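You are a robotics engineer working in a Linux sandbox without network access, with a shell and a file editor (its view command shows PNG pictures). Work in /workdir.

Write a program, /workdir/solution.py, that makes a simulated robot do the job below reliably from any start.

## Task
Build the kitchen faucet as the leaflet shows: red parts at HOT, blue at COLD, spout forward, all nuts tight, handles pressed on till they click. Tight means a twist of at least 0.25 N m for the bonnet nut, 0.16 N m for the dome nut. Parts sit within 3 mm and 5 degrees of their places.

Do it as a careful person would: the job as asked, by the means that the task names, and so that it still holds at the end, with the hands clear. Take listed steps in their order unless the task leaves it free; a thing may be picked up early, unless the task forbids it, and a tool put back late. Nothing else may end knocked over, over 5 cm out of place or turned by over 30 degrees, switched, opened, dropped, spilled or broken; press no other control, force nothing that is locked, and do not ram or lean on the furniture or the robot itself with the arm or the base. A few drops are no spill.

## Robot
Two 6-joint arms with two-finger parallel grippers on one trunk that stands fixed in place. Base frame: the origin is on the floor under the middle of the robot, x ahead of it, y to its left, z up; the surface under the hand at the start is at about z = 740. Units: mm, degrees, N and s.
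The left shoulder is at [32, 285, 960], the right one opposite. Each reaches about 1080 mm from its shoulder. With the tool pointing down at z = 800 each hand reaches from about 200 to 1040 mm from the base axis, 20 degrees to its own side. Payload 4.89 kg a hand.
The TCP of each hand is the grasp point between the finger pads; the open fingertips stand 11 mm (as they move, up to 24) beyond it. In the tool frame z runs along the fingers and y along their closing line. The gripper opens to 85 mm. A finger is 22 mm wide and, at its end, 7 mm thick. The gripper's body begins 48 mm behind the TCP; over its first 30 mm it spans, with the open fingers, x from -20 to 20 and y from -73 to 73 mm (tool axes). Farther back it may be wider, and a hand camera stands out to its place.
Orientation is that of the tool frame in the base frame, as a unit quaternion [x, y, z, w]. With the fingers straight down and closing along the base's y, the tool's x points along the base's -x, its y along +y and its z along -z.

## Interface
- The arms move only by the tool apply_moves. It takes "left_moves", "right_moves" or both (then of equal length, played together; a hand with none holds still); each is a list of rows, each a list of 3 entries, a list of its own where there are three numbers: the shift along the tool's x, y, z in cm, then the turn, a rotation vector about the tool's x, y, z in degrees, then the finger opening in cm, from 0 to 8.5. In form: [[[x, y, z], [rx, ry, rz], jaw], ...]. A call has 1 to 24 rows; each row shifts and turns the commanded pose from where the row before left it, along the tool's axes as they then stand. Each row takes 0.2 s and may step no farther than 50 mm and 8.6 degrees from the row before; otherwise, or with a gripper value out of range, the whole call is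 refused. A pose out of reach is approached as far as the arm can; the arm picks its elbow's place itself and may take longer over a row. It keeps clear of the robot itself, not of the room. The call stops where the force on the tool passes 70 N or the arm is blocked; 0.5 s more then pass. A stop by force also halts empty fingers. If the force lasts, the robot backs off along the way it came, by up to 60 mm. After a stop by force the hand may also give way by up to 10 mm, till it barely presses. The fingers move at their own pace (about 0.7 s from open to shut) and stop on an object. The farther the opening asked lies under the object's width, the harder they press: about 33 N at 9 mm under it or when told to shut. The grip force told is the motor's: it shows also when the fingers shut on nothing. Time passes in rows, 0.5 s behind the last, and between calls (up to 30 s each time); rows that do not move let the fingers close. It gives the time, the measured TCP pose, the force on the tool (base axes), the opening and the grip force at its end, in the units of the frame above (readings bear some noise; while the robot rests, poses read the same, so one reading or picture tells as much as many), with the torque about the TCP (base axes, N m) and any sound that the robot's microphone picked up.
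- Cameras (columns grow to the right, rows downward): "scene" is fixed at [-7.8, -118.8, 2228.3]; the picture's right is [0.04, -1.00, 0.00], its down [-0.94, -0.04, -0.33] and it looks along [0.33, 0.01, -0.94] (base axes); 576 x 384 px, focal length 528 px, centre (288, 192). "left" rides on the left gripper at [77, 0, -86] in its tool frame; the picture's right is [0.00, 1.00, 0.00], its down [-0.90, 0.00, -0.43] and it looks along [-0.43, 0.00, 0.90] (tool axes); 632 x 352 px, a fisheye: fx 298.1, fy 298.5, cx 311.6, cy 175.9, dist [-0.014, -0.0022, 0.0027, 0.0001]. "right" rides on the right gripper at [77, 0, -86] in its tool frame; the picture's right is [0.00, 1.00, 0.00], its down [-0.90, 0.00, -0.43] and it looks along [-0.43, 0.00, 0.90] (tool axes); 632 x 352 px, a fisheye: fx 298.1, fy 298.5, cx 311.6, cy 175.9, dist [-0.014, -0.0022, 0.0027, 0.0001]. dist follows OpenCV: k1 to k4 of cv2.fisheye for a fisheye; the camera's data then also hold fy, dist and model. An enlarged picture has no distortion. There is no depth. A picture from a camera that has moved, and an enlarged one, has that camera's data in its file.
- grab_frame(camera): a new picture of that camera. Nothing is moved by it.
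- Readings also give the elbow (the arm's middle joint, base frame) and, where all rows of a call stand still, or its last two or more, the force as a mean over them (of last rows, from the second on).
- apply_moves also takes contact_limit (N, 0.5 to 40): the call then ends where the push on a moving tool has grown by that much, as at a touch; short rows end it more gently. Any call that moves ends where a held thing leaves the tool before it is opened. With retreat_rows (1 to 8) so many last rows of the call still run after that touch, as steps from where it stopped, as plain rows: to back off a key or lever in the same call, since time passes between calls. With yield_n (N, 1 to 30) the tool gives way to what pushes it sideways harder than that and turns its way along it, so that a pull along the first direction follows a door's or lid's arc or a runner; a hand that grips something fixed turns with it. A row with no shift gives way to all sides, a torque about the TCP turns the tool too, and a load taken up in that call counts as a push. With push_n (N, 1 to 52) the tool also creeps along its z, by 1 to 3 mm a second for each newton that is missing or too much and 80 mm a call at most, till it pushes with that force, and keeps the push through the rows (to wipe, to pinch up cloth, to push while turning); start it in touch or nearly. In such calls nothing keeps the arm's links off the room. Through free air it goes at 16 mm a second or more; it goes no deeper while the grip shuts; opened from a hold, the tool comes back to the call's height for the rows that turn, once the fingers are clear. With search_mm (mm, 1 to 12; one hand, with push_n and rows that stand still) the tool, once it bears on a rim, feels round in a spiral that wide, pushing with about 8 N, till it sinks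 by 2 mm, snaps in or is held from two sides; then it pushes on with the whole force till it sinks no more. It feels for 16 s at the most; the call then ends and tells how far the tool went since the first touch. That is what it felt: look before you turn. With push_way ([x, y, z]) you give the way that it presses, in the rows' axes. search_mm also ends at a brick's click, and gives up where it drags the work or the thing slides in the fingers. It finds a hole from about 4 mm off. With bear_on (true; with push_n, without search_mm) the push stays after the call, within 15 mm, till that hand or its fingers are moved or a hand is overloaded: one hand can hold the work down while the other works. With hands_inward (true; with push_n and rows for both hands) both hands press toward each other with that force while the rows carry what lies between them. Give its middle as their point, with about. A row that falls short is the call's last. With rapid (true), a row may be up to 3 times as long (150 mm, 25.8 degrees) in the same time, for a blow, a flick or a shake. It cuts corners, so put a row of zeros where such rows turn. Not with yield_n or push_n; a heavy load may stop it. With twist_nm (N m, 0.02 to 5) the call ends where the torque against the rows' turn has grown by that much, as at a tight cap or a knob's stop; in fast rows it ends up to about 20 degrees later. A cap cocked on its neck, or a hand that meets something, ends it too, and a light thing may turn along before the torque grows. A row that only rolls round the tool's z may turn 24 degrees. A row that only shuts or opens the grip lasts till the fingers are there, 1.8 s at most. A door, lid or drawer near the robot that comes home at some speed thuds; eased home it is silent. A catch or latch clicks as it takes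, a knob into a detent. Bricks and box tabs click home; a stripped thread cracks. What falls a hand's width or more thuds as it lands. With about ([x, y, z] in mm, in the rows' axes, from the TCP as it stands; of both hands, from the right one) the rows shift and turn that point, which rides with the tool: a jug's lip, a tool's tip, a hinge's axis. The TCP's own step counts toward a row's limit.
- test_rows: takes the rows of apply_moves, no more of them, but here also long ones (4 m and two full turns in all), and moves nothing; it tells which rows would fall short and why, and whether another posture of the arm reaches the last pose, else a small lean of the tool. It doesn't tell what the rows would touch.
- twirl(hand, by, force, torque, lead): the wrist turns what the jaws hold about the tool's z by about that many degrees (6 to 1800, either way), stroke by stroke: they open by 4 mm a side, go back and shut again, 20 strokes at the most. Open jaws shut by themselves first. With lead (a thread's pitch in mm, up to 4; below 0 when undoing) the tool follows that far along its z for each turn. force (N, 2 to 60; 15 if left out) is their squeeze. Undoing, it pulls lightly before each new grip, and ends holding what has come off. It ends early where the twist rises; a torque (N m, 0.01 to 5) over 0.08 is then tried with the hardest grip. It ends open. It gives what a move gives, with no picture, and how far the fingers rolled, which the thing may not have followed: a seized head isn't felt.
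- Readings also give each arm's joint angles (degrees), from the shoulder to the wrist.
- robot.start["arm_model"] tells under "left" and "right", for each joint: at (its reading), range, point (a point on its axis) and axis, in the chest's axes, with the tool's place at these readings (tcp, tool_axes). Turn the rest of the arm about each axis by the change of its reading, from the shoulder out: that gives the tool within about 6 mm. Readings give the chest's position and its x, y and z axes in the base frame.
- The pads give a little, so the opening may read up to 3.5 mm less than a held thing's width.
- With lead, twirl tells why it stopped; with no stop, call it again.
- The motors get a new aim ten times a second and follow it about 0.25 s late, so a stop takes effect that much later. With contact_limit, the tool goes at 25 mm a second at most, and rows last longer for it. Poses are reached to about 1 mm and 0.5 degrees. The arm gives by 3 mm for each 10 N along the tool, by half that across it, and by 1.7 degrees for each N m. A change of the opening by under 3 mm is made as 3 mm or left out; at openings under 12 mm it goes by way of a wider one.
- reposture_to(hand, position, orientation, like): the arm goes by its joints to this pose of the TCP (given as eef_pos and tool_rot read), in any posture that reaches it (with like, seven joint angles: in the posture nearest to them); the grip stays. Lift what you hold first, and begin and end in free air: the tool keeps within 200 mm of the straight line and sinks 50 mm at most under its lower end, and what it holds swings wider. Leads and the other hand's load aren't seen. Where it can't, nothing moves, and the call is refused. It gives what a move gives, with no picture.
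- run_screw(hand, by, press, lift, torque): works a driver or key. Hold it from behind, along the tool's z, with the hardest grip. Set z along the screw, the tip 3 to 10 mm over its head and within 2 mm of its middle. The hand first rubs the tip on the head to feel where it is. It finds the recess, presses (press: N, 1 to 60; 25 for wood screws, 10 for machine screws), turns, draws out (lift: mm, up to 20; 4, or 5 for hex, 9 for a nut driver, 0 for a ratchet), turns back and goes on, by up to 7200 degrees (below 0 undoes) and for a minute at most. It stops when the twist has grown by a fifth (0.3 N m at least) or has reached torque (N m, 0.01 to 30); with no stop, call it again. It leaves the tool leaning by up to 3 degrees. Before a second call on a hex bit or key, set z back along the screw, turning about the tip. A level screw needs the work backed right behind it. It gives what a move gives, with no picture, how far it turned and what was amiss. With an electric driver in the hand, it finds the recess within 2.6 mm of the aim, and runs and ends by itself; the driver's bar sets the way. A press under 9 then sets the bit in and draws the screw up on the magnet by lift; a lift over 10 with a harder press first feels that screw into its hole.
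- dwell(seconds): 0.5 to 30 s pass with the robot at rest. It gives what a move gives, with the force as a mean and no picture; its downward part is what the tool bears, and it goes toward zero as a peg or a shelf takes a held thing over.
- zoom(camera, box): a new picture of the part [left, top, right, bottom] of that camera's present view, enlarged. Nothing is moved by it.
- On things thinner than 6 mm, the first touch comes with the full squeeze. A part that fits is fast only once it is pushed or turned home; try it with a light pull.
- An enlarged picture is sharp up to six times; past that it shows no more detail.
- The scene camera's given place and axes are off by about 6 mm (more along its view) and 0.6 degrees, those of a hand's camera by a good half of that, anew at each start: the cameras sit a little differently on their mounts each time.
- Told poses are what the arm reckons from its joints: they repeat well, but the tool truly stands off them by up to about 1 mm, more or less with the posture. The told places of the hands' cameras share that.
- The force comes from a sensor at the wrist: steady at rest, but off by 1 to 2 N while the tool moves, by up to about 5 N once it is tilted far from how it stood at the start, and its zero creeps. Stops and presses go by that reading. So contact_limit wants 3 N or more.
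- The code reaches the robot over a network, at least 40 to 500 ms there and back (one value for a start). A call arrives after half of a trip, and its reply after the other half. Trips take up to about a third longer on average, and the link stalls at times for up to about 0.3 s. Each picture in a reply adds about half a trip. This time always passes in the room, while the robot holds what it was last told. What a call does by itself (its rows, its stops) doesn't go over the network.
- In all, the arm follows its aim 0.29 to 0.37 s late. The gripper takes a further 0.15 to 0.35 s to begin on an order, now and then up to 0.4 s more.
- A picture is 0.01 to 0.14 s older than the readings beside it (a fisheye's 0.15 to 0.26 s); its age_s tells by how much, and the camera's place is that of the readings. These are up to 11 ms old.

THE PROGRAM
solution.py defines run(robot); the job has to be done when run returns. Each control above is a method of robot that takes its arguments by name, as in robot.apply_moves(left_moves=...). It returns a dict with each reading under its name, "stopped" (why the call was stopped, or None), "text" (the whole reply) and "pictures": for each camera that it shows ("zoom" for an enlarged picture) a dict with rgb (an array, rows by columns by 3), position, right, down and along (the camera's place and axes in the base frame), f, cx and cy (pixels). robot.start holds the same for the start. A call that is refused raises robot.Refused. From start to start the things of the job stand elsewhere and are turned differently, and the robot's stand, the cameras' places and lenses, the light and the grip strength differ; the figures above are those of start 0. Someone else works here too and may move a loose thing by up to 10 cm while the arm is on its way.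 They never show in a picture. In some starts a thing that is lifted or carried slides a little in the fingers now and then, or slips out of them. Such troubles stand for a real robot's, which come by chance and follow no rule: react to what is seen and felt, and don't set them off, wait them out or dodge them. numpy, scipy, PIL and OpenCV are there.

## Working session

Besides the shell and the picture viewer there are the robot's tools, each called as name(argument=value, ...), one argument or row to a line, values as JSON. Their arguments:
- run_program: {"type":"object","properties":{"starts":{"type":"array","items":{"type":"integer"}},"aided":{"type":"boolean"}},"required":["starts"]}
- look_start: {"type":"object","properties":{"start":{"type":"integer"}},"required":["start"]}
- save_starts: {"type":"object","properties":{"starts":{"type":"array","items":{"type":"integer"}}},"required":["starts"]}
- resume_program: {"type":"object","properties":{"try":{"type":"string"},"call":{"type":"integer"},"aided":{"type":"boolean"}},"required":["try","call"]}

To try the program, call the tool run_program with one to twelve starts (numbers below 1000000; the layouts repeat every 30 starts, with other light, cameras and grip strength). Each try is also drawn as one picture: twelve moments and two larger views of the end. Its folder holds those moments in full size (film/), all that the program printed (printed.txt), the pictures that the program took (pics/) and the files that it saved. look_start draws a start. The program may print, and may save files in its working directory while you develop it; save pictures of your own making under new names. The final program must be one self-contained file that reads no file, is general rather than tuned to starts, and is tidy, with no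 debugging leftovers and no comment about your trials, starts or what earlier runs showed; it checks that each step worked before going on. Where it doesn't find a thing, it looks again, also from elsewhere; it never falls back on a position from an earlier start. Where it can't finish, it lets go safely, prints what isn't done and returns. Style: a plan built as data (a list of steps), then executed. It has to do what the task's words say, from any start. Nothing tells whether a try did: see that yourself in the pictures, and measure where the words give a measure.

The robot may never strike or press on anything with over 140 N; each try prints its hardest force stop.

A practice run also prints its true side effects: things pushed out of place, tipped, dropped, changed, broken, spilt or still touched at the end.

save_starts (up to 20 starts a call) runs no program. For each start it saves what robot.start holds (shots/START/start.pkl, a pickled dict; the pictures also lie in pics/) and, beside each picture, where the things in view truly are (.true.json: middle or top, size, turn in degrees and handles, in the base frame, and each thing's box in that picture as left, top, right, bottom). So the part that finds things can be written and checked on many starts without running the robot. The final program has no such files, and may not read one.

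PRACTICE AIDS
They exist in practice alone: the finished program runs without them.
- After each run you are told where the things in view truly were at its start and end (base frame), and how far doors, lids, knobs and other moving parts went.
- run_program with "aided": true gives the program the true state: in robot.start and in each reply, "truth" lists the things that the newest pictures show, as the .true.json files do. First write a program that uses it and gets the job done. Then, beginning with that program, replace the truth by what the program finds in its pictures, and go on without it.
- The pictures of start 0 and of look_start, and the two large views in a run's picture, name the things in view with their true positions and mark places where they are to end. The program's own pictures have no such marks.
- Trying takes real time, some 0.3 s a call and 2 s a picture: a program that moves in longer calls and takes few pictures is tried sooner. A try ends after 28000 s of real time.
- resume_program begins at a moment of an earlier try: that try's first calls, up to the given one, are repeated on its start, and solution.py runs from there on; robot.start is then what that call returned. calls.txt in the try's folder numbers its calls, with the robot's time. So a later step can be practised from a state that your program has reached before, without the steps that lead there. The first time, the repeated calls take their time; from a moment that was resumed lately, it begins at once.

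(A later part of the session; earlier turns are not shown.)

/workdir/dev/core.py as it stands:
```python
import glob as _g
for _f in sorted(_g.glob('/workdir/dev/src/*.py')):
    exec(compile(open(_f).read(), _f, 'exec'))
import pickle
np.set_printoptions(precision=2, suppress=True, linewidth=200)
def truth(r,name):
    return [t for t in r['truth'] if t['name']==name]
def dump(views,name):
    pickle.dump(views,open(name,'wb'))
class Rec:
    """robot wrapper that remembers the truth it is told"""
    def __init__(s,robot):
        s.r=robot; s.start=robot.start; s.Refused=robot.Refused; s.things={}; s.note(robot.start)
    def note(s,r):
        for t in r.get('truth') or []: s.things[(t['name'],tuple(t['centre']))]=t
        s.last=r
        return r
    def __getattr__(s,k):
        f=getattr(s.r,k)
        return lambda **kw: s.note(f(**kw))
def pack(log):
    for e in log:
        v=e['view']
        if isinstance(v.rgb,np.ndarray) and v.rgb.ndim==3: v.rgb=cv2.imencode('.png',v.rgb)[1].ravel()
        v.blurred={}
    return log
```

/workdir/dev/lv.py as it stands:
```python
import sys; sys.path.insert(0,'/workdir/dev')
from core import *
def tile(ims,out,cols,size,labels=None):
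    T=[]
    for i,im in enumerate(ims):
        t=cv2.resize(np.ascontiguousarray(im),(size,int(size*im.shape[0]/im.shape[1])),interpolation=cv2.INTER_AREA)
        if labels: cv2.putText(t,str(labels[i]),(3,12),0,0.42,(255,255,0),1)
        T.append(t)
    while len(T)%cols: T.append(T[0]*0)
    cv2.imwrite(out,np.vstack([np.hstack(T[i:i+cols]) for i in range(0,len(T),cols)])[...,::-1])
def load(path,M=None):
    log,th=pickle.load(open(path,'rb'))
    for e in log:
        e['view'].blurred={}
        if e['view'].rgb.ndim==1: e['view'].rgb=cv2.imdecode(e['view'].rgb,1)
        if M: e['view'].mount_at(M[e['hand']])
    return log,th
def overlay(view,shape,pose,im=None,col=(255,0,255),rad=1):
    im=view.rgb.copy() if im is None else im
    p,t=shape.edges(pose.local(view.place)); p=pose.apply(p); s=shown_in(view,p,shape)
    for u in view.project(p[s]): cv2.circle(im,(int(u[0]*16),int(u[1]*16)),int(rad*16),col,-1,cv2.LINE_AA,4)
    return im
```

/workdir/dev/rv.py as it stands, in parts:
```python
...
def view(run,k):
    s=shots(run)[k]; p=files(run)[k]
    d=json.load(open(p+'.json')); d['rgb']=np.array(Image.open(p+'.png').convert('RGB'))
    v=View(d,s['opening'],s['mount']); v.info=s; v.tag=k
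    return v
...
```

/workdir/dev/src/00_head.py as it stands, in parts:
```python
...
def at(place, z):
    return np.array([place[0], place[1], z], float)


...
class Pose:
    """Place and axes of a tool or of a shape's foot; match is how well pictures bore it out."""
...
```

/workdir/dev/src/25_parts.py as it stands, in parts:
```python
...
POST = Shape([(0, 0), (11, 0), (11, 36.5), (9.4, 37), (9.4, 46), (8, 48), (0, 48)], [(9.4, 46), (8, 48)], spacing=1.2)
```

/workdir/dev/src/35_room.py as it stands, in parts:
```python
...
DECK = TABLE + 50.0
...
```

```bash
cd /workdir; ls runs | tail -10; cat dev/trace.py | head -150; cat dev/rv.py
```

```text
019_start32
020_start32
022_start42
022_start43
022_start44
022_start45
022_start46
022_start47
022_start48
022_start49


# ---------------------------------------------------------------- development trace
import os, pickle, resource, time, traceback
np.set_printoptions(precision=1, suppress=True, linewidth=250)
NOW = {"t": 0.0, "calls": 0, "truth": {}, "pics": 0}
SHOTS, RESUME, STOP = [], None, 99


LOG, MOVES = open("log.txt", "w"), open("moves.txt", "w")
_print, SETBACKS = print, []


def say(*words):
    _print(f"[{NOW['t']:.0f}s c{NOW['calls']}]", *words, flush=True, file=LOG)


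def print(*words):
    say("!!", *words)
    SETBACKS.append(str(words[0]))


def show(p):
    return f"{p.place} tilt {p.tilt:.1f} m {p.match:.2f}"


def true_near(name, place):
    ts = NOW["truth"].get(name, [])
    if not ts:
        return ""
    t = min(ts, key=lambda t: gap(t["centre"], place))
    return f"true {t['centre']} tilt {t['tilt']}"


class Traced:
    def __init__(self, robot):
        self.robot, self.start, self.Refused = robot, robot.start, robot.Refused

    def __getattr__(self, name):
        def call(**kw):
            NOW["calls"] += 1
            try:
                r = getattr(self.robot, name)(**kw)
            except self.robot.Refused as e:
                say("REFUSED", name, str(e)[:200]); raise
            NOW["t"] = r.get("time_s", NOW["t"]) or NOW["t"]
            for hand in getattr(NOW.get("job"), "hands", []):
                rows = kw.get(hand.name + "_moves")
                if name == "apply_moves" and rows or name == "twirl" and kw["hand"] == hand.name:
                    sent = hand.aim
                    for row in rows or []:
                        sent = sent.carrying(Pose(10 * np.array(row[0]), turn(row[1])))
                    _print(NOW["calls"], r["time_s"], hand.name, len(rows or []), "aim", sent.place, "off", r[hand.name + "_eef_pos"] - sent.place,
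                           "jaw", round(hand.jaw, 1), r[hand.name + "_opening"], "F", r[hand.name + "_wrist_force"], r[hand.name + "_grasp_force"],
                           {k: v for k, v in kw.items() if "moves" not in k} or "", (r["stopped"] or "")[:70], file=MOVES, flush=True)
            if r.get("truth"):
                seen = {}
                for t in r["truth"]:
                    seen.setdefault(t["name"], []).append(t)
                NOW["truth"].update(seen)
            if name == "test_rows" and "fall short" in r["text"]:
                say("   test:", r["text"][:170])
            elif name == "twirl" or r.get("stopped") and "force on the tool changed" not in r["stopped"]:
                say("   stop:", name, str(r["stopped"])[:170], *[l for l in r["text"].split("\n") if l.startswith(("fingers rolled", "strokes"))])
            for line in r["text"].split("\n"):
                if line.startswith("heard"):
                    say("   ", line)
            return r
        return call


def trace(owner, name, report):
    get = owner.get if isinstance(owner, dict) else lambda k: owner.__dict__[k]
    inner = get(name)
    static = isinstance(inner, staticmethod)
    f = inner.__func__ if static else inner

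    def outer(*a, **k):
        t = time.process_time()
        r = f(*a, **k)
        text = report(r, *a, **k)
        if text:
            say(text, f"(cpu {time.process_time() - t:.0f})" if time.process_time() - t > 8 else "")
        return r
    if isinstance(owner, dict):
        owner[name] = outer
    else:
        setattr(owner, name, staticmethod(outer) if static else outer)


def shot(view, hand, point, radius):
    view.tag = len(SHOTS)
    _print(NOW["calls"], "view", view.tag, hand.name, "place", view.tool_place, "aim", hand.aim.place, file=MOVES, flush=True)
    SHOTS.append(dict(call=NOW["calls"], hand=hand.name, mount=hand.mount, opening=view.opening, point=point,
                      held=hand.load and (hand.load.name, hand.held.place, hand.held.axes)))


def tags(views):
    return "v" + ",".join(str(v.tag) for v in views)


G = globals()
trace(Hand, "look", shot)
trace(G, "solve_mount", lambda r, s: f"  mount {np.round(r * 100)} from {len(s)}")
trace(Room, "read_parts", lambda r, room, c: "  chart " + " ".join(f"{k}{p.place[:2]}{p.match:.2f}" for k, p in room.furniture.items()) + " | " + " ".join(
    f"{t.part.name.replace(' ', '_') if t.part else 'STRAY'}{t.pose.place[:2].round()}{t.pose.match:.2f}" for t in room.loose))
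trace(Job, "inspect", lambda r, j, part, g, *a: f"  inspect {show(r[0])} {true_near(part.name, r[0].place)}")
trace(Job, "straddle", lambda r, j, th, v, o: f"  straddle {r.name} {show(th.pose)} tool {r.place} yaw {yaw_of(r.axes):.0f} tilt {angle_between(r.pose.axis, -UP):.0f} jaw {r.jaw:.0f} v{len(SHOTS) - 1}")
trace(Job, "grasp", lambda r, j, *a: f"  grasp open {r.opening} held {r.held.place} m {r.held.match:.2f} slant {angle_between(r.held.axis, -UP):.0f} able {[h.name for h in j.able]}")
trace(Job, "set_down", lambda r, j, h: f"  set down {show(j.room.loose[-1].pose)} tool tilt {angle_between(h.pose.axis, -UP):.0f} yaw {yaw_of(h.axes):.0f}")
trace(Job, "sight_seat", lambda r, j, h, f: f"  seat {j.room.seats[f.seat]} yaw {yaw_of(h.axes):.0f} v{len(SHOTS) - 1}")
trace(Job, "watch", lambda r, j, h: f"   watch {show(r)} held {h.held.place} v{len(SHOTS) - 1}")
trace(Job, "lower", lambda r, j, h, level: f"  lower {'ok' if r else 'STUCK'} {h.load_pose.place}")
trace(Job, "sits", lambda r, j, f, level: f"  sits {r} {true_near(f.part.name, j.room.seats[f.seat])}")
trace(G, "fit_pose", lambda r, s, p, v: f"   fit {show(r)} {tags(v)}")
trace(G, "fit_swing", lambda r, p, v: f"   swing {show(r)} off {wrap(heading(r.axes[:, 0]) - heading(p.axes[:, 0])):.1f} {tags(v)}")
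trace(G, "fit_fixture", lambda r, f, v: f"   fixture {show(r)} moved {gap(r.place, f.pose.place):.1f} {tags(v)}")
import sys
trace(G, "judged", lambda r, part, p, v: sys._getframe(2).f_code.co_name in ("sits", "straddle") and f"   {sys._getframe(2).f_code.co_name}? {show(r)} raw {p.match:.2f} {tags(v)}")
trace(Pilot, "approach", lambda r, p, o, *a: None if r else f"  NO OPTION of {len(o)}")
_carry_out, _run = carry_out, run


def carry_out(job, title, *rest):
    NOW["job"], NOW["step"] = job, NOW.get("step", -1) + 1
    if RESUME and NOW["step"] < RESUME["step"]:
        if rest[0] is Job.mount:
            job.room.mounted.append(rest[1])
        return True
    if RESUME and NOW["step"] == RESUME["step"]:
        for hand, mount, jaw in zip(job.hands, RESUME["mounts"], RESUME["jaws"]):
            hand.mount, hand.jaw = mount, jaw
        job.room.furniture = {k: Pose(*p) for k, p in RESUME["furniture"].items()}
        job.room.seats = RESUME["seats"]
        job.room.ground, job.room.inset = Terrain(RESUME["ground"]), Terrain(RESUME["inset"])
        parts = {p.name: p for p in TURNED_PARTS + (SWING_SPOUT,)}
        job.room.loose = [Thing(parts[n], Pose(p, a)) for n, p, a in RESUME["loose"] if n]
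    if NOW["step"] >= STOP:
        return False
    say("==", title)
    with open("states.pkl", "ab") as f:
        room = job.room
        pickle.dump(dict(title=title, step=NOW["step"], ground=room.ground.heights.astype(np.float16) if NOW["step"] == 4 else None,
                         inset=room.inset.heights.astype(np.float16) if NOW["step"] == 4 else None, call=NOW["calls"], mounts=[h.mount for h in job.hands], jaws=[h.jaw for h in job.hands],
                         furniture={k: (p.place, p.axes) for k, p in room.furniture.items()}, seats=dict(room.seats),
                         loose=[(t.part and t.part.name, t.pose.place, t.pose.axes) for t in room.loose]), f)
    return _carry_out(job, title, *rest)


def run(robot):
"""views of a traced run"""
import sys, json; sys.path.insert(0,'/workdir/dev')
from lv import *
from PIL import Image
import functools, glob
@functools.cache
def shots(run): return pickle.load(open(f'/workdir/runs/{run}/shots.pkl','rb'))
def states(run):
    out=[]
    with open(f'/workdir/runs/{run}/states.pkl','rb') as f:
        while True:
            try: out.append(pickle.load(f))
            except EOFError: return out
@functools.cache
def files(run): return sorted((f[:-5] for f in glob.glob(f'/workdir/runs/{run}/pics/*_zoom.json')),key=lambda f:int(f.split('/')[-1].split('_')[0]))
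def view(run,k):
    s=shots(run)[k]; p=files(run)[k]
    d=json.load(open(p+'.json')); d['rgb']=np.array(Image.open(p+'.png').convert('RGB'))
    v=View(d,s['opening'],s['mount']); v.info=s; v.tag=k
    return v
def sheet(items,out,cols=4,size=380):
    tile([view(r,k).rgb for r,k in items],out,cols,size,[f'{r[-2:]} v{k}' for r,k in items])
```

```bash
cd /workdir; for s in 46 47 48 49; do echo == $s; grep -n '!!' runs/022_start$s/log.txt | cut -c1-220; done
```

```text
== 46
67:[417s c231] !! mount the bonnet nut at HOT: the fingers do not hold the bonnet nut
355:[2013s c1017] !! aim the spout forward: the spout does not stay forward
358:[2109s c1072] !! The faucet is built.
== 47
192:[872s c527] !! mount the swing spout at POST: the swing spout slipped out of the right hand
212:[980s c614] !! mount the slip ring at POST: the slip ring does not sit right
222:[1073s c681] !! mount the slip ring at POST: the fingers are stopped short of the slip ring
251:[1286s c787] !! aim the spout forward: no hand gets to the spout
255:[1347s c835] !! aim the spout forward: no hand gets to the spout
259:[1409s c884] !! aim the spout forward: no hand gets to the spout
260:[1421s c890] !! Not done: aim the spout forward
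== 48
89:[511s c284] !! mount the bonnet nut at COLD: the bonnet nut slipped out of the right hand
102:[614s c353] !! mount the bonnet nut at COLD: no hand gets to a free spot for the bonnet nut
229:[1215s c706] !! mount the swing spout at POST: the swing spout slipped out of the right hand
302:[1634s c934] !! The faucet is built.
== 49
137:[748s c396] !! mount the hot handle at HOT: the hot handle slipped out of the right hand
199:[1093s c636] !! mount the slip ring at POST: the fingers do not hold the slip ring
272:[1351s c834] !! mount the swing spout at POST: the swing spout does not go onto its seat
307:[1504s c955] !! mount the slip ring at POST: the slip ring does not sit right
327:[1659s c1070] !! mount the slip ring at POST: the slip ring is no longer where it was seen
343:[1813s c1185] !! mount the slip ring at POST: the slip ring is no longer where it was seen
344:[1827s c1192] !! Not done: mount the slip ring at POST; mount the dome nut at POST; tighten the dome nut at POST; aim the spout forward
```

```bash
cd /workdir; sed -n 55,80p runs/022_start46/log.txt | grep -v test: | cut -c1-230; awk '$1>=222 && $1<=233' runs/022_start46/moves.txt | cut -c1-200
```

```text
[370s c204]   seat [479.9 -67.4 790. ] yaw -65 v61 
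[373s c206]    watch [481.4 -67.6 817.3] tilt 0.3 m 0.94 held [ 0.  -0.3 44.2] v62 
[376s c208]    watch [480.5 -68.1 817. ] tilt 0.3 m 0.90 held [-0.4 -0.3 44.2] v63 
[380s c211]    watch [479.4 -66.9 800.4] tilt 0.3 m 0.97 held [ 0.  -0.2 44.2] v64 
[380s c211]   lower ok [479.4 -66.9 800.4] 
[391s c219]    sits? [479.7 -67.5 799.3] tilt 0.0 m 0.81 raw 0.81 v65,66 
[391s c219]   sits True true [479.0, -67.0, 823.0] tilt 0 
[391s c219] == mount the bonnet nut at HOT
[400s c225]    fit [410.8 288.7 739.4] tilt 0.0 m 0.80 v67,68 
[400s c225]   inspect [410.8 288.7 739.4] tilt 0.0 m 0.80 true [410.0, 289.0, 747.0] tilt 0 
[410s c228]    straddle? [411.  288.5 739.4] tilt 0.0 m 0.95 raw 0.95 v69 
[414s c229]   straddle left [410.8 288.7 739.7] tilt 0.0 m 0.86 tool [410.8 289.1 765.8] yaw -45 tilt 0 jaw 53 v69 
[417s c231] !! mount the bonnet nut at HOT: the fingers do not hold the bonnet nut
[484s c274]   chart body[488.  32.]1.17 board[268.  22.]0.87 rest[ 506. -346.]0.83 leaflet[632. 106.]1.12 | swing_spout[ 436. -249.]0.80 hot_handle[ 346. -280.]1.18 cold_handle[268. 382.]1.20 bonnet_nut[426. 374.]0.98 bonnet_nut[ 
[499s c280]    sits? [493.5 136.  806.7] tilt 0.0 m 0.35 raw 0.65 v82,83 
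[499s c280]    sits? [493.  136.5 807.3] tilt 2.9 m 0.35 raw 0.67 v82,83 
[506s c286]    fit [494.3 138.1 804.4] tilt 0.0 m 0.19 v84,85 
[506s c286]   inspect [472.4 142.3 828.4] tilt 63.2 m 0.25 true [425.0, 374.0, 747.0] tilt 0 
[506s c286]   sits False true [425.0, 374.0, 747.0] tilt 0 
[526s c293]    fit [425.6 373.4 739.5] tilt 0.0 m 0.81 v86,87 
[526s c293]   inspect [425.6 373.4 739.5] tilt 0.0 m 0.81 true [425.0, 374.0, 747.0] tilt 0 
[535s c296]    straddle? [425.7 373.4 739.5] tilt 0.0 m 0.97 raw 0.97 v88 
[540s c297]   straddle left [425.6 373.4 739.6] tilt 0.0 m 0.88 tool [426.2 373.  766.8] yaw 15 tilt 0 jaw 53 v88 
[542s c299]   grasp open 38.0 held [ 0.6 -0.9 27.2] m 0.90 slant 0 able ['left', 'right'] 
[550s c304]    fixture [496.5 131.6 800. ] tilt 0.0 m 0.92 moved 0.2 v90 
[550s c304]   seat [496.5 131.6 800. ] yaw -20 v90 
222 view 67 left place [405.4 231.  859.3] aim [405.4 231.7 859.3]
224 400.0 left 7 aim [462.5 313.4 860. ] off [ 0.6 -0.  -0.5] jaw 85.0 85.2 F [0.2, 0.1, -1.2] 0.1  
225 view 68 left place [463.1 312.6 859.7] aim [463.  313.4 859.5]
227 409.5 left 8 aim [410.8 288.7 806.3] off [-0.2  0.   0.5] jaw 53.0 53.2 F [-0.3, 0.7, 0.4] 0.1  
228 view 69 left place [410.8 287.8 806.8] aim [410.6 288.7 806.7]
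229 414.1 left 14 aim [410.8 288.7 766.6] off [-0.   0.4 -0.8] jaw 53.0 53.2 F [0.3, -0.5, 0.5] 0.0 {'contact_limit': 6.0} 
230 415.8 left 1 aim [410.8 288.8 766.4] off [-0.1  0.3 -0.6] jaw 33.5 33.2 F [0.4, -0.6, 0.2] 0.0  
231 417.4 left 1 aim [410.8 288.9 766.3] off [-0.1  0.2 -0.5] jaw 46.0 46.4 F [0.4, -0.6, 0.6] 0.1  
232 418.7 left 1 aim [410.8 288.9 766.1] off [-0.1  0.2 -0.3] jaw 46.0 46.4 F [0.2, -0.7, 0.4] 0.1  
233 420.0 left 1 aim [410.8 289.  766.1] off [-0.1  0.1 -0.3] jaw 46.0 46.4 F [0.2, -0.7, 0.3] 0.0  
```

```bash
cd /workdir; sed -n 78,112p runs/022_start48/log.txt | grep -v test: | cut -c1-230;  sed -n 218,250p runs/022_start48/log.txt | grep -v test: | cut -c1-230;  awk '$1>=695 && $1<=708' runs/022_start48/moves.txt | cut -c1-200
```

```text
[449s c260]    stop: twirl None fingers rolled: 1000.0 strokes: 7
[474s c261]    stop: twirl the twist at the wrist rose to the torque asked for fingers rolled: 80.0 strokes: 3
[480s c268]    sits? [516.1 245.8 804.5] tilt 0.0 m 0.88 raw 0.88 v78,79 
[480s c268]   sits True true [516.0, 246.0, 812.0] tilt 0 
[480s c268] == mount the bonnet nut at COLD
[492s c275]    fit [ 504.9 -131.8  739.9] tilt 0.0 m 0.71 v80,81 
[492s c275]   inspect [ 504.9 -131.8  739.9] tilt 0.0 m 0.71 true [505.0, -131.0, 747.0] tilt 0 
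[500s c278]    straddle? [ 504.7 -131.6  739.9] tilt 0.0 m 0.95 raw 0.95 v82 
[505s c280]   straddle right [ 504.9 -131.7  739.8] tilt 0.0 m 0.75 tool [ 505.4 -131.7  766.9] yaw 60 tilt 0 jaw 53 v82 
[508s c282]   grasp open 38.1 held [ 0.2  0.2 27. ] m 0.80 slant 0 able ['left', 'right'] 
[511s c284]    stop: apply_moves stopped in row 12 (right hand): the held thing left the tool; the commanded pose is now the measured one
[511s c284] !! mount the bonnet nut at COLD: the bonnet nut slipped out of the right hand
[567s c328]   chart body[526. 146.]1.10 board[254. 110.]0.86 rest[ 414. -320.]0.89 leaflet[650. 144.]1.12 | swing_spout[ 418. -457.]0.73 hot_handle[ 294. -140.]1.14 cold_handle[338. 306.]1.18 bonnet_nut[520. -64.]0.95 slip_ring[25
[580s c334]    sits? [537.9  41.6 806.5] tilt 0.0 m 0.08 raw 0.30 v96,97 
[580s c334]    sits? [537.4  39.2 805.9] tilt 9.8 m 0.07 raw 0.32 v96,97 
[584s c340]    fit [536.8  39.2 808.1] tilt 0.0 m 0.01 v98,99 
[584s c340]   inspect [532.4  45.1 845.4] tilt 98.2 m 0.14 true [519.0, -63.0, 747.0] tilt 180 
[584s c340]   sits False true [519.0, -63.0, 747.0] tilt 180 
[595s c346]    fit [518.9 -63.1 741. ] tilt 0.0 m 0.49 v100,101 
[595s c346]   inspect [519.3 -63.4 754.5] tilt 176.4 m 0.64 true [519.0, -63.0, 747.0] tilt 180 
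[607s c349]    straddle? [519.2 -63.1 754.5] tilt 176.4 m 0.71 raw 0.71 v102 
[612s c351]   straddle right [519.2 -63.3 754.9] tilt 175.9 m 0.65 tool [525.2 -68.3 767. ] yaw -43 tilt 44 jaw 53 v102 
[614s c353]   grasp open 38.5 held [-2.4  0.6 14.4] m 0.52 slant 140 able ['left', 'right'] 
[614s c353]   NO OPTION of 360 
[614s c353] !! mount the bonnet nut at COLD: no hand gets to a free spot for the bonnet nut
[617s c356]   NO OPTION of 360 
[619s c357]   NO OPTION of 360 
[674s c399]   chart body[526. 146.]1.09 board[254. 110.]0.86 rest[ 414. -318.]0.87 leaflet[650. 144.]1.14 | swing_spout[ 417. -455.]0.72 hot_handle[ 292. -140.]1.18 cold_handle[338. 306.]1.18 bonnet_nut[518. -64.]0.90 slip_ring[25
[687s c405]    sits? [537.1  40.5 805.1] tilt 0.0 m 0.07 raw 0.29 v116,117 
[687s c405]    sits? [537.9  39.5 806.6] tilt 5.7 m 0.06 raw 0.31 v116,117 
[692s c411]    fit [537.1  40.1 805.4] tilt 0.0 m 0.02 v118,119 
[692s c411]   inspect [532.5  45.4 844.8] tilt 97.6 m 0.11 true [519.0, -62.0, 747.0] tilt 180 
[692s c411]   sits False true [519.0, -62.0, 747.0] tilt 180 
[703s c417]    fit [514.3 -61.7 738.4] tilt 9.3 m 0.42 v120,121 
[703s c417]   inspect [519.4 -62.9 754.2] tilt 177.3 m 0.64 true [519.0, -62.0, 747.0] tilt 180 
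[1179s c683]   lower ok [525.9 146.4 790.8] 
[1187s c691]    sits? [526.  146.2 789.5] tilt 0.0 m 0.82 raw 0.82 v195,196 
[1187s c691]   sits True true [526.0, 146.0, 792.0] tilt 0 
[1187s c691] == clear the way for the spout
[1187s c691] == mount the swing spout at POST
[1197s c698]    fit [ 414.9 -454.3  742.9] tilt 11.4 m 0.64 v197,198 
[1197s c698]   inspect [ 414.9 -454.3  742.9] tilt 11.4 m 0.64 true [484.0, -405.0, 766.0] tilt 12 
[1204s c701]    straddle? [ 415.  -454.4  742.9] tilt 11.4 m 0.58 raw 0.58 v199 
[1208s c702]   straddle right [ 414.9 -454.4  742.5] tilt 11.4 m 0.20 tool [ 468.6 -415.8  769.3] yaw 37 tilt 11 jaw 32 v199 
[1209s c704]   grasp open 18.1 held [59.9  0.8 39.1] m 0.95 slant 0 able ['left', 'right'] 
[1215s c706]    stop: apply_moves stopped in row 24 (right hand): the held thing left the tool; the commanded pose is now the measured one
[1215s c706] !! mount the swing spout at POST: the swing spout slipped out of the right hand
[1273s c751]   chart body[526. 146.]1.12 board[254. 110.]0.87 rest[ 414. -320.]0.88 leaflet[650. 144.]1.13 | swing_spout[ 493. -211.]0.79 slip_ring[250.  76.]0.98 dome_nut[284. 474.]0.99 
[1291s c758]    sits? [527.4 146.7 793.4] tilt 0.0 m 0.43 raw 0.43 v213,214 
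[1291s c758]    sits? [527.1 146.4 793.2] tilt 0.9 m 0.42 raw 0.42 v213,214 
[1298s c764]    fit [526.4 143.3 771.5] tilt 6.9 m 0.20 v215,216 
[1298s c764]   inspect [526.4 143.3 771.5] tilt 6.9 m 0.20 true [467.0, -132.0, 766.0] tilt 12 
[1298s c764]   sits False true [467.0, -132.0, 766.0] tilt 12 
[1315s c772]    fit [ 491.9 -213.8  742.4] tilt 10.9 m 0.67 v217,218 
[1315s c772]   inspect [ 491.9 -213.8  742.4] tilt 10.9 m 0.67 true [467.0, -132.0, 766.0] tilt 12 
[1322s c775]    straddle? [ 491.6 -214.   742.4] tilt 10.9 m 0.68 raw 0.68 v219 
[1326s c776]   straddle right [ 491.9 -214.   742.6] tilt 11.0 m 0.24 tool [ 472.8 -150.8  769. ] yaw 108 tilt 11 jaw 32 v219 
[1328s c778]   grasp open 18.1 held [59.6  0.5 38.5] m 0.97 slant 0 able ['left', 'right'] 
[1336s c783]    fixture [525.8 145.8 790. ] tilt 0.0 m 0.78 moved 0.3 v221 
[1336s c783]   seat [525.8 145.8 790. ] yaw -174 v221 
[1338s c785]    watch [525.8 144.9 840.6] tilt 0.1 m 0.94 held [59.1  1.2 39.5] v222 
[1344s c788]    watch [527.  145.1 795.4] tilt 2.8 m 0.96 held [60.9  1.5 38.5] v223 
[1344s c788]   lower ok [527.  145.1 795.4] 
[1353s c796]    sits? [525.  145.4 793.6] tilt 0.0 m 0.59 raw 0.59 v224,225 
[1353s c796]   sits True true [446.0, 139.0, 829.0] tilt 3 
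[1353s c796] == mount the slip ring at POST
[1359s c802]    fit [249.4  75.1 755.3] tilt 0.0 m 0.81 v226,227 
[1359s c802]   inspect [249.4  75.1 755.3] tilt 0.0 m 0.81 true [249.0, 76.0, 757.0] tilt 0 
695 view 197 right place [ 479.  -486.3 1026. ] aim [ 479.  -486.1 1026.1]
697 1196.9 right 9 aim [ 478.8 -318.9 1026.2] off [-0.1 -0.3  0.3] jaw 85.0 85.1 F [0.4, -0.2, -0.7] 0.2  
698 view 198 right place [ 478.7 -319.2 1026.7] aim [ 478.7 -319.2 1026.5]
700 1203.5 right 15 aim [ 476.2 -412.8  809.2] off [ 0.1 -0.1  0.5] jaw 31.9 31.8 F [-0.7, 0.2, 0.0] 0.1  
701 view 199 right place [ 476.2 -412.9  809.7] aim [ 476.3 -412.9  809.7]
702 1207.6 right 14 aim [ 468.9 -415.7  769.6] off [-0.3 -0.1 -0.3] jaw 31.9 31.8 F [0.1, -0.2, -0.3] 0.0 {'contact_limit': 6.0} 
703 1209.2 right 1 aim [ 468.8 -415.7  769.6] off [-0.2  0.  -0.3] jaw 0.0 18.1 F [-0.3, 0.2, 0.0] 37.0  
704 view 200 right place [ 468.5 -416.   769.4] aim [ 468.8 -415.7  769.5]
706 1215.3 right 24 aim [ 467.3 -122.6  861.3] off [-0.6  0.3 -0.1] jaw 0.0 0.0 F [-0.3, 0.0, -1.0] 29.7  stopped in row 24 (right hand): the held thing left the tool; the comm
707 1216.3 left 1 aim [ 379.   519.4 1080. ] off [0. 0. 0.] jaw 85.0 84.7 F [0.0, 0.8, -0.8] 0.0  
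708 1217.3 left 1 aim [ 379.   519.4 1080. ] off [0. 0. 0.] jaw 85.0 84.7 F [-0.1, 1.1, -0.6] 0.0  
```

```bash
cd /workdir; sed -n 112,135p runs/022_start48/log.txt | grep -v test: | cut -c1-230;  echo; sed -n 186,345p runs/022_start49/log.txt | grep -v test: | cut -c1-200
```

```text
[703s c417]   inspect [519.4 -62.9 754.2] tilt 177.3 m 0.64 true [519.0, -62.0, 747.0] tilt 180 
[717s c421]    straddle? [519.6 -61.8 754.2] tilt 177.3 m 0.59 raw 0.59 v122 
[721s c422]   straddle right [519.3 -62.8 754.6] tilt 177.4 m 0.60 tool [518.3 -69.5 767.4] yaw 76 tilt 42 jaw 53 v122 
[723s c424]   grasp open 38.5 held [ 1.6 -0.4 15.7] m 0.50 slant 140 able ['left', 'right'] 
[735s c429]   set down [ 497.4 -122.4  759. ] tilt 90.1 m 0.50 tool tilt 50 yaw 100 
[742s c435]    fit [ 498.7 -121.8  758.9] tilt 90.0 m 0.82 v124,125 
[742s c435]   inspect [ 498.7 -121.8  758.9] tilt 90.0 m 0.82 true [500.0, -129.0, 760.0] tilt 90 
[751s c438]    straddle? [ 498.  -120.3  758.9] tilt 90.0 m 0.68 raw 0.68 v126 
[755s c439]   straddle right [ 498.6 -121.9  759.7] tilt 90.2 m 0.81 tool [ 506.7 -140.6  774.5] yaw 96 tilt 42 jaw 53 v126 
[757s c441]   grasp open 38.9 held [-4.5  0.3 23.5] m 0.55 slant 50 able ['left', 'right'] 
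[770s c446]   set down [ 506.3 -141.3  740. ] tilt 0.0 m 0.00 tool tilt 30 yaw 120 
[776s c452]    fit [ 505.2 -140.3  739.7] tilt 0.0 m 0.67 v128,129 
[776s c452]   inspect [ 505.2 -140.3  739.7] tilt 0.0 m 0.67 true [505.0, -140.0, 747.0] tilt 0 
[784s c455]    straddle? [ 505.  -140.1  739.7] tilt 0.0 m 0.92 raw 0.92 v130 
[788s c456]   straddle right [ 505.2 -140.2  740. ] tilt 0.0 m 0.77 tool [ 505.5 -140.4  766.6] yaw 120 tilt 0 jaw 53 v130 
[790s c458]   grasp open 38.9 held [ 0.   0.3 26.5] m 0.75 slant 0 able ['left', 'right'] 
[796s c463]    fixture [534.9  46.  800. ] tilt 0.0 m 0.91 moved 1.6 v132 
[796s c463]   seat [534.9  46.  800. ] yaw 141 v132 
[799s c465]    watch [534.7  46.2 848. ] tilt 0.4 m 0.81 held [-0.   0.3 26.5] v133 
[804s c468]    watch [535.2  46.5 810.6] tilt 0.1 m 0.80 held [-0.1  0.1 26.5] v134 
[804s c468]   lower ok [535.2  46.5 810.6] 
[812s c476]    sits? [535.   46.  808.8] tilt 0.0 m 0.73 raw 0.73 v135,136 
[812s c476]   sits True true [535.0, 47.0, 817.0] tilt 0 
[812s c476] == tighten the bonnet nut at COLD

[1051s c605]   sits True true [531.0, -84.0, 846.0] tilt 0 
[1051s c605] == press the cold handle at COLD
[1056s c611]    fit [530.7 -85.2 833.6] tilt 0.0 m 0.66 v176,177 
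[1059s c614]    straddle? [530.6 -84.8 833.6] tilt 0.0 m 0.85 raw 0.85 v178 
[1062s c615]   straddle left [530.7 -85.1 833.5] tilt 0.0 m 0.70 tool [530.3 -85.3 885.1] yaw -45 tilt 0 jaw 0 v178 
[1065s c617]     heard: snap
[1072s c624]    sits? [530.3 -85.  832.4] tilt 0.0 m 0.68 raw 0.68 v179,180 
[1072s c624]   sits True true [531.0, -84.0, 845.0] tilt 0 
[1072s c624] == mount the slip ring at POST
[1078s c630]    fit [301.3  50.8 755.8] tilt 0.0 m 0.81 v181,182 
[1078s c630]   inspect [301.3  50.8 755.8] tilt 0.0 m 0.81 true [302.0, 52.0, 757.0] tilt 0 
[1086s c633]    straddle? [301.5  51.5 755.8] tilt 0.0 m 0.90 raw 0.90 v183 
[1090s c634]   straddle left [301.3  50.8 755.6] tilt 0.0 m 0.73 tool [301.6  50.6 779.4] yaw -90 tilt 0 jaw 50 v183 
[1093s c636] !! mount the slip ring at POST: the fingers do not hold the slip ring
[1147s c679]   chart body[540.  16.]1.13 board[304.  86.]0.85 rest[ 600. -358.]0.77 leaflet[698. -10.]1.07 | swing_spout[ 560. -363.]0.74 slip_ring[304. 120.]0.99 slip_ring[262.  52.]0.96 dome_nut[638
[1159s c685]    sits? [540.7  16.  788.7] tilt 0.0 m 0.00 raw 0.73 v196,197 
[1159s c685]    sits? [540.7  15.8 788.5] tilt 1.4 m 0.00 raw 0.76 v196,197 
[1164s c691]    fit [532.3  19.2 791.8] tilt 0.0 m 0.00 v198,199 
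[1164s c691]   inspect [561.2  38.9 799.5] tilt 65.6 m 0.61 true [305.0, 122.0, 757.0] tilt 0 
[1164s c691]   sits False true [305.0, 122.0, 757.0] tilt 0 
[1180s c698]    fit [304.4 120.9 756. ] tilt 0.0 m 0.81 v200,201 
[1180s c698]   inspect [304.4 120.9 756. ] tilt 0.0 m 0.81 true [305.0, 122.0, 757.0] tilt 0 
[1187s c701]    straddle? [304.8 121.4 756. ] tilt 0.0 m 0.89 raw 0.89 v202 
[1191s c702]   straddle left [304.4 120.9 755.9] tilt 0.0 m 0.73 tool [304.6 120.6 777.9] yaw -90 tilt 0 jaw 50 v202 
[1193s c704]   grasp open 36.1 held [ 1.1 -0.3 22. ] m 0.81 slant 0 able ['left', 'right'] 
[1199s c709]    fixture [540.9  14.8 790. ] tilt 0.0 m 0.80 moved 1.5 v204 
[1199s c709]   seat [540.9  14.8 790. ] yaw -81 v204 
[1202s c711]    watch [540.7  14.2 840.8] tilt 0.3 m 0.79 held [ 1.  -0.6 22. ] v205 
[1207s c714]    watch [541.5  14.4 804.8] tilt 0.2 m 0.75 held [ 0.4 -0.5 22. ] v206 
[1208s c716]    watch [541.   14.6 803.6] tilt 0.2 m 0.64 held [ 0.5 -1.1 22. ] v207 
[1208s c716]   lower STUCK [541.   14.6 803.6] 
[1212s c719]    watch [541.2  14.5 806. ] tilt 0.2 m 0.67 held [ 0.3 -0.8 22.1] v208 
[1215s c722]    watch [541.2  15.1 791.3] tilt 0.2 m 0.83 held [ 1.1 -0.7 22. ] v209 
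[1215s c722]   lower ok [541.2  15.1 791.3] 
[1223s c730]    sits? [541.4  14.9 790.7] tilt 0.0 m 0.72 raw 0.72 v210,211 
[1223s c730]   sits True true [542.0, 15.0, 792.0] tilt 0 
[1223s c730] == clear the way for the spout
[1223s c730] == mount the swing spout at POST
[1236s c737]    fit [ 558.4 -361.9  758. ] tilt 17.0 m 0.70 v212,213 
[1236s c737]   inspect [ 558.4 -361.9  758. ] tilt 17.0 m 0.70 true [625.0, -416.0, 775.0] tilt 17 
[1243s c740]    straddle? [ 558.1 -361.8  758. ] tilt 17.0 m 0.75 raw 0.75 v214 
[1249s c743]   straddle right [ 558.3 -361.8  757.7] tilt 17.0 m 0.27 tool [ 611.2 -404.2  778.5] yaw -37 tilt 17 jaw 32 v214 
[1250s c745]   grasp open 17.9 held [58.9 -0.2 38.6] m 0.93 slant 0 able ['left', 'right'] 
[1266s c752]    fixture [542.9  12.4 790. ] tilt 0.0 m 0.83 moved 3.1 v216 
[1266s c752]   seat [542.9  12.4 790. ] yaw 174 v216 
[1269s c754]    watch [543.4  12.3 840. ] tilt 0.3 m 0.98 held [59.4  0.3 39.3] v217 
[1273s c757]    watch [543.1  13.4 836.1] tilt 0.3 m 0.96 held [59.9 -0.1 37.7] v218 
[1274s c759]    watch [542.6  13.6 834.8] tilt 0.5 m 0.97 held [59.4 -0.2 38.9] v219 
[1274s c759]   lower STUCK [542.6  13.6 834.8] 
[1277s c762]    watch [543.2  12.  838.1] tilt 0.4 m 0.96 held [59.6  0.2 38.7] v220 
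[1281s c765]    watch [543.5  12.  836.4] tilt 0.8 m 0.97 held [59.5  0.1 38.2] v221 
[1282s c767]    watch [544.2  12.  837.2] tilt 0.7 m 0.96 held [59.9  0.2 37.1] v222 
[1282s c767]   lower STUCK [544.2  12.  837.2] 
[1285s c770]    watch [543.4  12.6 836.3] tilt 0.3 m 0.99 held [59.5  0.1 38.1] v223 
[1288s c773]    watch [543.6  12.4 836.2] tilt 0.6 m 0.94 held [59.6  0.2 37.5] v224 
[1290s c775]    watch [543.3  12.3 836. ] tilt 1.0 m 0.93 held [59.1  0.4 37.1] v225 
[1290s c775]   lower STUCK [543.3  12.3 836. ] 
[1293s c778]    watch [543.2  12.8 838.4] tilt 1.9 m 0.94 held [60.8  0.5 36. ] v226 
[1295s c780]    watch [540.   11.9 837. ] tilt 2.5 m 0.94 held [59.3  0.8 37. ] v227 
[1297s c782]    watch [542.2  12.8 838.1] tilt 0.3 m 0.94 held [59.   0.5 37.2] v228 
[1300s c785]    watch [542.   13.1 835.5] tilt 0.8 m 0.95 held [59.   0.5 36.8] v229 
[1302s c787]    watch [542.   13.1 835.3] tilt 0.8 m 0.94 held [58.9  0.6 36.6] v230 
[1302s c787]   lower STUCK [542.   13.1 835.3] 
[1305s c790]    watch [542.   12.8 838.6] tilt 2.4 m 0.93 held [57.9  0.6 36. ] v231 
[1307s c792]    watch [543.6  13.2 837.6] tilt 1.8 m 0.96 held [58.6  0.5 36.2] v232 
[1310s c795]    watch [542.2  13.1 836.4] tilt 1.8 m 0.95 held [58.4 -0.3 35.8] v233 
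[1310s c795]   lower STUCK [542.2  13.1 836.4] 
[1314s c798]    watch [543.9  11.5 837.5] tilt 1.3 m 0.95 held [58.7 -0.2 36.2] v234 
[1316s c800]    watch [542.6  11.4 837.9] tilt 0.3 m 0.92 held [58.6 -0.2 36.3] v235 
[1319s c803]    watch [542.6  11.5 836.6] tilt 1.4 m 0.98 held [58.7  0.3 35.7] v236 
[1319s c803]   lower STUCK [542.6  11.5 836.6] 
[1322s c806]    watch [543.7  13.3 837.9] tilt 0.2 m 0.97 held [58.7  0.4 35.7] v237 
[1325s c809]    watch [543.2  12.5 836.7] tilt 1.7 m 0.96 held [58.1  1.4 35.3] v238 
[1325s c809]   lower STUCK [543.2  12.5 836.7] 
[1328s c812]    watch [542.3  11.2 838.3] tilt 1.4 m 0.94 held [58.6  1.6 35.1] v239 
[1332s c815]    watch [541.6  12.5 836.6] tilt 2.0 m 0.96 held [58.1  1.  34.6] v240 
[1333s c817]    watch [542.   12.6 836.7] tilt 2.4 m 0.94 held [58.5  0.9 34.3] v241 
[1333s c817]   lower STUCK [542.   12.6 836.7] 
[1336s c820]    watch [543.1  11.3 837.4] tilt 1.1 m 0.97 held [57.7  0.5 34.4] v242 
[1339s c823]    watch [544.2  10.8 837.2] tilt 0.6 m 0.92 held [58.   1.2 34. ] v243 
[1339s c823]   lower STUCK [544.2  10.8 837.2] 
[1343s c826]    watch [541.2  14.3 837.5] tilt 1.7 m 0.98 held [57.8  0.6 34. ] v244 
[1345s c828]    watch [541.8  13.6 838.4] tilt 0.9 m 0.92 held [57.5  0.7 34. ] v245 
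[1348s c831]    watch [541.8  13.  835. ] tilt 1.9 m 0.89 held [57.5  1.4 35.4] v246 
[1349s c833]    watch [541.6  12.5 837.4] tilt 1.8 m 0.92 held [57.6  2.  32.8] v247 
[1349s c833]   lower STUCK [541.6  12.5 837.4] 
[1351s c834] !! mount the swing spout at POST: the swing spout does not go onto its seat
[1365s c842]   set down [ 475.5 -270.8  750.9] tilt 10.9 m 0.92 tool tilt 14 yaw 140 
[1418s c883]   chart body[542.  16.]1.13 board[304.  86.]0.88 rest[ 598. -360.]0.90 leaflet[698. -10.]1.08 | swing_spout[ 479. -268.]0.75 slip_ring[262.  52.]0.96 dome_nut[638. 332.]1.00 
[1430s c889]    sits? [541.9  17.  792.5] tilt 0.0 m 0.67 raw 0.67 v260,261 
[1430s c889]   sits True true [415.0, -217.0, 766.0] tilt 12 
[1430s c889] == mount the slip ring at POST
[1437s c895]    fit [261.9  52.8 745.1] tilt 14.9 m 0.90 v262,263 
[1437s c895]   inspect [261.9  52.8 745.1] tilt 14.9 m 0.90 true [262.0, 52.0, 746.0] tilt 15 
[1442s c898]    straddle? [261.7  52.7 745.1] tilt 14.9 m 0.91 raw 0.91 v264 
[1448s c901]   straddle right [261.9  52.7 744.9] tilt 15.2 m 0.89 tool [252.5  55.4 766.7] yaw -29 tilt 8 jaw 50 v264 
[1450s c903]   grasp open 36.1 held [-8.2  0.  22.5] m 0.86 slant 10 able ['left', 'right'] 
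[1457s c908]    fixture [545.6  13.7 790. ] tilt 0.0 m 0.81 moved 4.3 v266 
[1457s c908]   seat [545.6  13.7 790. ] yaw -51 v266 
[1459s c910]    watch [545.5  13.5 840.9] tilt 0.2 m 0.92 held [-8.3  0.1 22.5] v267 
[1463s c913]    watch [544.7  13.7 832.5] tilt 0.2 m 0.60 held [-7.8 -0.2 22.6] v268 
[1464s c915]    watch [544.8  13.6 832.2] tilt 0.2 m 0.64 held [-7.7 -0.3 22.6] v269 
[1464s c915]   lower STUCK [544.8  13.6 832.2] 
[1467s c918]    watch [545.7  14.6 835.5] tilt 0.2 m 0.66 held [-7.4  0.  22.6] v270 
[1470s c921]    watch [547.7  19.4 834.9] tilt 1.1 m 0.68 held [-3.2  5.4 20.5] v271 
[1470s c921]   lower STUCK [547.7  19.4 834.9] 
[1474s c924]    watch [546.5  13.5 836. ] tilt 0.2 m 0.64 held [-3.6  4.9 20.4] v272 
[1477s c927]    watch [547.7  14.  829.8] tilt 0.2 m 0.61 held [-3.7  5.5 20.4] v273 
[1478s c929]    watch [547.5  13.5 829.3] tilt 0.2 m 0.58 held [-4.   5.2 20.3] v274 
[1478s c929]   lower STUCK [547.5  13.5 829.3] 
[1482s c932]    watch [544.8  14.  832.6] tilt 0.2 m 0.61 held [-3.5  5.1 20.4] v275 
[1485s c935]    watch [536.5  18.5 831.6] tilt 8.2 m 0.65 held [ 5.4  1.3 21.6] v276 
[1485s c935]   lower STUCK [536.5  18.5 831.6] 
[1488s c938]    watch [545.5  14.2 832.2] tilt 0.3 m 0.63 held [ 5.   1.2 21.5] v277 
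[1491s c941]    watch [545.3  14.5 825.3] tilt 0.2 m 0.64 held [ 5.3  1.3 21.6] v278 
[1491s c941]   lower ok [545.3  14.5 825.3] 
[1499s c949]    sits? [544.7  15.2 824.6] tilt 0.0 m 0.12 raw 0.58 v279,280 
[1499s c949]    sits? [544.6  14.7 823. ] tilt 0.6 m 0.13 raw 0.58 v279,280 
[1504s c955]    fit [537.5  16.1 828.2] tilt 0.0 m 0.17 v281,282 
[1504s c955]   inspect [576.1  28.5 805.6] tilt 89.8 m 0.43 true [593.0, 26.0, 778.0] tilt 0 
[1504s c955]   sits False true [542.0, 15.0, 792.0] tilt 0 
[1504s c955] !! mount the slip ring at POST: the slip ring does not sit right
[1558s c997]   chart body[542.  16.]1.13 board[304.  86.]0.91 rest[ 598. -360.]0.88 leaflet[698. -12.]1.13 | slip_ring[ 476. -274.]0.63 dome_nut[638. 332.]0.99 STRAY[ 357. -159.]0.00 STRAY[ 426. -227.
[1570s c1003]    sits? [543.1  17.2 822.8] tilt 0.0 m 0.10 raw 0.61 v295,296 
[1570s c1003]    sits? [544.4  18.4 824.7] tilt 6.6 m 0.08 raw 0.57 v295,296 
[1575s c1009]    fit [544.8  16.6 826.8] tilt 0.0 m 0.07 v297,298 
[1575s c1009]   inspect [563.3  17.2 814.1] tilt 78.3 m 0.40 true [542.0, 15.0, 792.0] tilt 0 
[1575s c1009]   sits False true [542.0, 15.0, 792.0] tilt 0 
[1585s c1015]    fit [ 477.1 -272.1  746.6] tilt 0.0 m 0.00 v299,300 
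[1585s c1015]   inspect [ 477.1 -272.1  746.6] tilt 0.0 m 0.00 true [542.0, 15.0, 792.0] tilt 0 
[1635s c1053]   chart body[540.  16.]1.13 board[304.  86.]0.92 rest[ 600. -358.]0.90 leaflet[698. -10.]1.06 | dome_nut[638. 332.]0.99 STRAY[ 398. -204.]0.00 STRAY[ 478. -269.]0.00 STRAY[ 833. -698.]0.
[1646s c1059]    fit [ 397.7 -195.9  740.2] tilt 0.0 m 0.08 v313,314 
[1646s c1059]   inspect [ 414.4 -203.9  756.6] tilt 89.9 m 0.64 true [542.0, 15.0, 792.0] tilt 0 
[1659s c1070]    straddle? [ 414.  -206.   756.6] tilt 89.9 m 0.17 raw 0.74 v315 
[1659s c1070] !! mount the slip ring at POST: the slip ring is no longer where it was seen
[1709s c1113]   chart body[542.  16.]1.13 board[304.  86.]0.91 rest[ 598. -360.]0.90 leaflet[698. -12.]1.11 | slip_ring[ 476. -276.]0.49 dome_nut[638. 332.]1.00 STRAY[ 423. -226.]0.00 
[1721s c1119]    sits? [543.1  16.6 826.3] tilt 0.0 m 0.07 raw 0.61 v328,329 
[1721s c1119]    sits? [542.9  16.2 826.2] tilt 9.2 m 0.10 raw 0.60 v328,329 
[1726s c1125]    fit [545.4  16.  819.4] tilt 0.0 m 0.14 v330,331 
[1726s c1125]   inspect [570.3  21.6 797.3] tilt 79.8 m 0.45 true [593.0, 26.0, 778.0] tilt 0 
[1726s c1125]   sits False true [542.0, 15.0, 792.0] tilt 0 
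[1735s c1131]    fit [ 477.7 -272.5  745.1] tilt 0.0 m 0.00 v332,333 
[1735s c1131]   inspect [ 477.7 -272.5  745.1] tilt 0.0 m 0.00 true [542.0, 15.0, 792.0] tilt 0 
[1784s c1169]   chart body[542.  16.]1.13 board[304.  86.]0.91 rest[ 598. -360.]0.88 leaflet[698. -12.]1.11 | slip_ring[ 474. -276.]0.48 dome_nut[638. 332.]0.99 STRAY[ 399. -201.]0.00 
[1795s c1175]    fit [ 477.1 -272.5  745.3] tilt 0.0 m 0.00 v346,347 
[1795s c1175]   inspect [ 477.1 -272.5  745.3] tilt 0.0 m 0.00 true [542.0, 15.0, 792.0] tilt 0 
[1804s c1181]    fit [ 397.3 -200.7  737. ] tilt 5.1 m 0.15 v348,349 
[1804s c1181]   inspect [ 405.  -207.4  759.5] tilt 75.7 m 0.60 true [542.0, 15.0, 792.0] tilt 0 
[1813s c1185]    straddle? [ 405.4 -206.7  759.5] tilt 75.7 m 0.15 raw 0.66 v350 
[1813s c1185] !! mount the slip ring at POST: the slip ring is no longer where it was seen
[1827s c1192] !! Not done: mount the slip ring at POST; mount the dome nut at POST; tighten the dome nut at POST; aim the spout forward
```

```bash
cd /workdir; cat dev/lv.py; cat dev/t_seat.py | head -60; sed -n 150,200p dev/trace.py
```

```text
import sys; sys.path.insert(0,'/workdir/dev')
from core import *
def tile(ims,out,cols,size,labels=None):
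    T=[]
    for i,im in enumerate(ims):
        t=cv2.resize(np.ascontiguousarray(im),(size,int(size*im.shape[0]/im.shape[1])),interpolation=cv2.INTER_AREA)
        if labels: cv2.putText(t,str(labels[i]),(3,12),0,0.42,(255,255,0),1)
        T.append(t)
    while len(T)%cols: T.append(T[0]*0)
    cv2.imwrite(out,np.vstack([np.hstack(T[i:i+cols]) for i in range(0,len(T),cols)])[...,::-1])
def load(path,M=None):
    log,th=pickle.load(open(path,'rb'))
    for e in log:
        e['view'].blurred={}
        if e['view'].rgb.ndim==1: e['view'].rgb=cv2.imdecode(e['view'].rgb,1)
        if M: e['view'].mount_at(M[e['hand']])
    return log,th
def overlay(view,shape,pose,im=None,col=(255,0,255),rad=1):
    im=view.rgb.copy() if im is None else im
    p,t=shape.edges(pose.local(view.place)); p=pose.apply(p); s=shown_in(view,p,shape)
    for u in view.project(p[s]): cv2.circle(im,(int(u[0]*16),int(u[1]*16)),int(rad*16),col,-1,cv2.LINE_AA,4)
    return im
from rv import *
import collections
S=pickle.load(open('/tmp/sightings.pkl','rb'))
ORDER=[s[2] for s in PLAN if s[1] is Job.mount]
TRUE={31:(515,100,-90),33:(515,-50,-90),34:(598,-31,-88),35:(460,-13,-88),37:(499,100,-88),38:(706,15,-86),40:(545,16,-92)}
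rng=np.random.default_rng(0)
import copy
def hues(v):
    h=copy.copy(v); rgb=v.rgb+np.float32(12); h.rgb=200*rgb/rgb.max(-1,keepdims=True); return h
MODE=sys.argv[1]
def sight(room,seat,views):
    near=room.fixtures_near(room.seats[seat]); peak=room.peak_of(seat)
    for v in views: v.screens=near+v.extra
    if MODE=='hue':
        hv=[hues(v) for v in views]
        G=slides(peak.shape,peak.pose,hv,6,7)
    elif MODE=='plain':
        G=slides(peak.shape,peak.pose,views,12,7)
    p=max((refine(peak.shape,g,views,LEVEL,(0.8,0.5,0.35)) for g in G),key=lambda p:p.match)
    return p,p
res=collections.defaultdict(list); ims=[]
for run,k,name,seat,rel,point in S:
    f=[f for f in ORDER if f.part.name==name and f.seat==seat and abs(f.release-rel)<1.5][0]
    v=view(run,k); h=v.info['held']
    v.extra=[Thing(f.part,Pose(v.tool_place,v.tool_axes).carrying(Pose(h[1],h[2])))]
    x,y,yaw=TRUE[int(run[-2:])]; body=Pose(np.array([x,y,0.]),turn(UP*(yaw+90)))
    out=[]
    for trial in range(3):
        room=Room(); room.mounted=ORDER[:ORDER.index(f)]
        room.seats={n:body.apply([0,yy,0]) for n,yy in SEATS.items()}
        true=room.seats[seat].copy()
        room.seats[seat]=true+at(rng.uniform(-4,4,2),0)
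        rough,p=sight(room,seat,[v]); out.append((p.place-true)[:2].tolist()+[p.match,gap(p.place,rough.place)])
    out=np.array(out)
    res[name.split()[-1],rel].append((run[-2:],k,seat,out))
for key,l in res.items():
    m=np.array([o[3][:,2] for o in l]); print(key,'match',np.percentile(m,[0,10,50]))
    for r,k,seat,o in l:
        if np.ptp(o[:,:2],axis=0).max()>0.3 or np.abs(o[:,:2]).max()>2 or o[:,2].min()<0.55 or o[:,3].max()>1: print('   ',r,k,seat,o.round(2).tolist())
def run(robot):
    global RESUME
    began = time.time()
    traced = Traced(robot)
    if "arm_model" not in robot.start:
        RESUME = pickle.load(open("/workdir/dev/resume.pkl", "rb"))
        traced.start = {**pickle.load(open("/workdir/shots/0/start.pkl", "rb")), **{k: v for k, v in robot.dwell(seconds=0.5).items() if k != "pictures"}}
        NOW["calls"] = RESUME["call"] + 1
    try:
        _run(traced)
    except Exception:
        say(traceback.format_exc())
        _print(traceback.format_exc()[-700:])
    pickle.dump(SHOTS, open("shots.pkl", "wb"))
    _print(f"{len(SETBACKS) - 1} setbacks; {SETBACKS[-1][:60] if SETBACKS else ''}; real {time.time() - began:.0f} cpu {time.process_time():.0f} MB {resource.getrusage(0).ru_maxrss >> 10}")
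```

```bash
cd /workdir; cat > /tmp/a.py <<'E'
import sys; sys.path.insert(0,'/workdir/dev')
from rv import *
ims=[];lab=[]
for run,k,est,true in (('022_start49',216,(542.9,12.4),(541.4,14.9)),('022_start49',266,(545.6,13.7),(541.4,14.9)),('022_start44',192,(502.4,18.4),(503,16))):
    v=view(run,k)
    ims.append(v.rgb); lab.append(f'{run[-2:]} v{k}')
    ims.append(overlay(v,POST,Pose(at(est,DECK)))); lab.append('est')
    ims.append(overlay(v,POST,Pose(at(true,DECK)))); lab.append('true')
tile(ims,'/tmp/o.png',3,480,lab)
E
python3 /tmp/a.py
```

```text
(no output)
```

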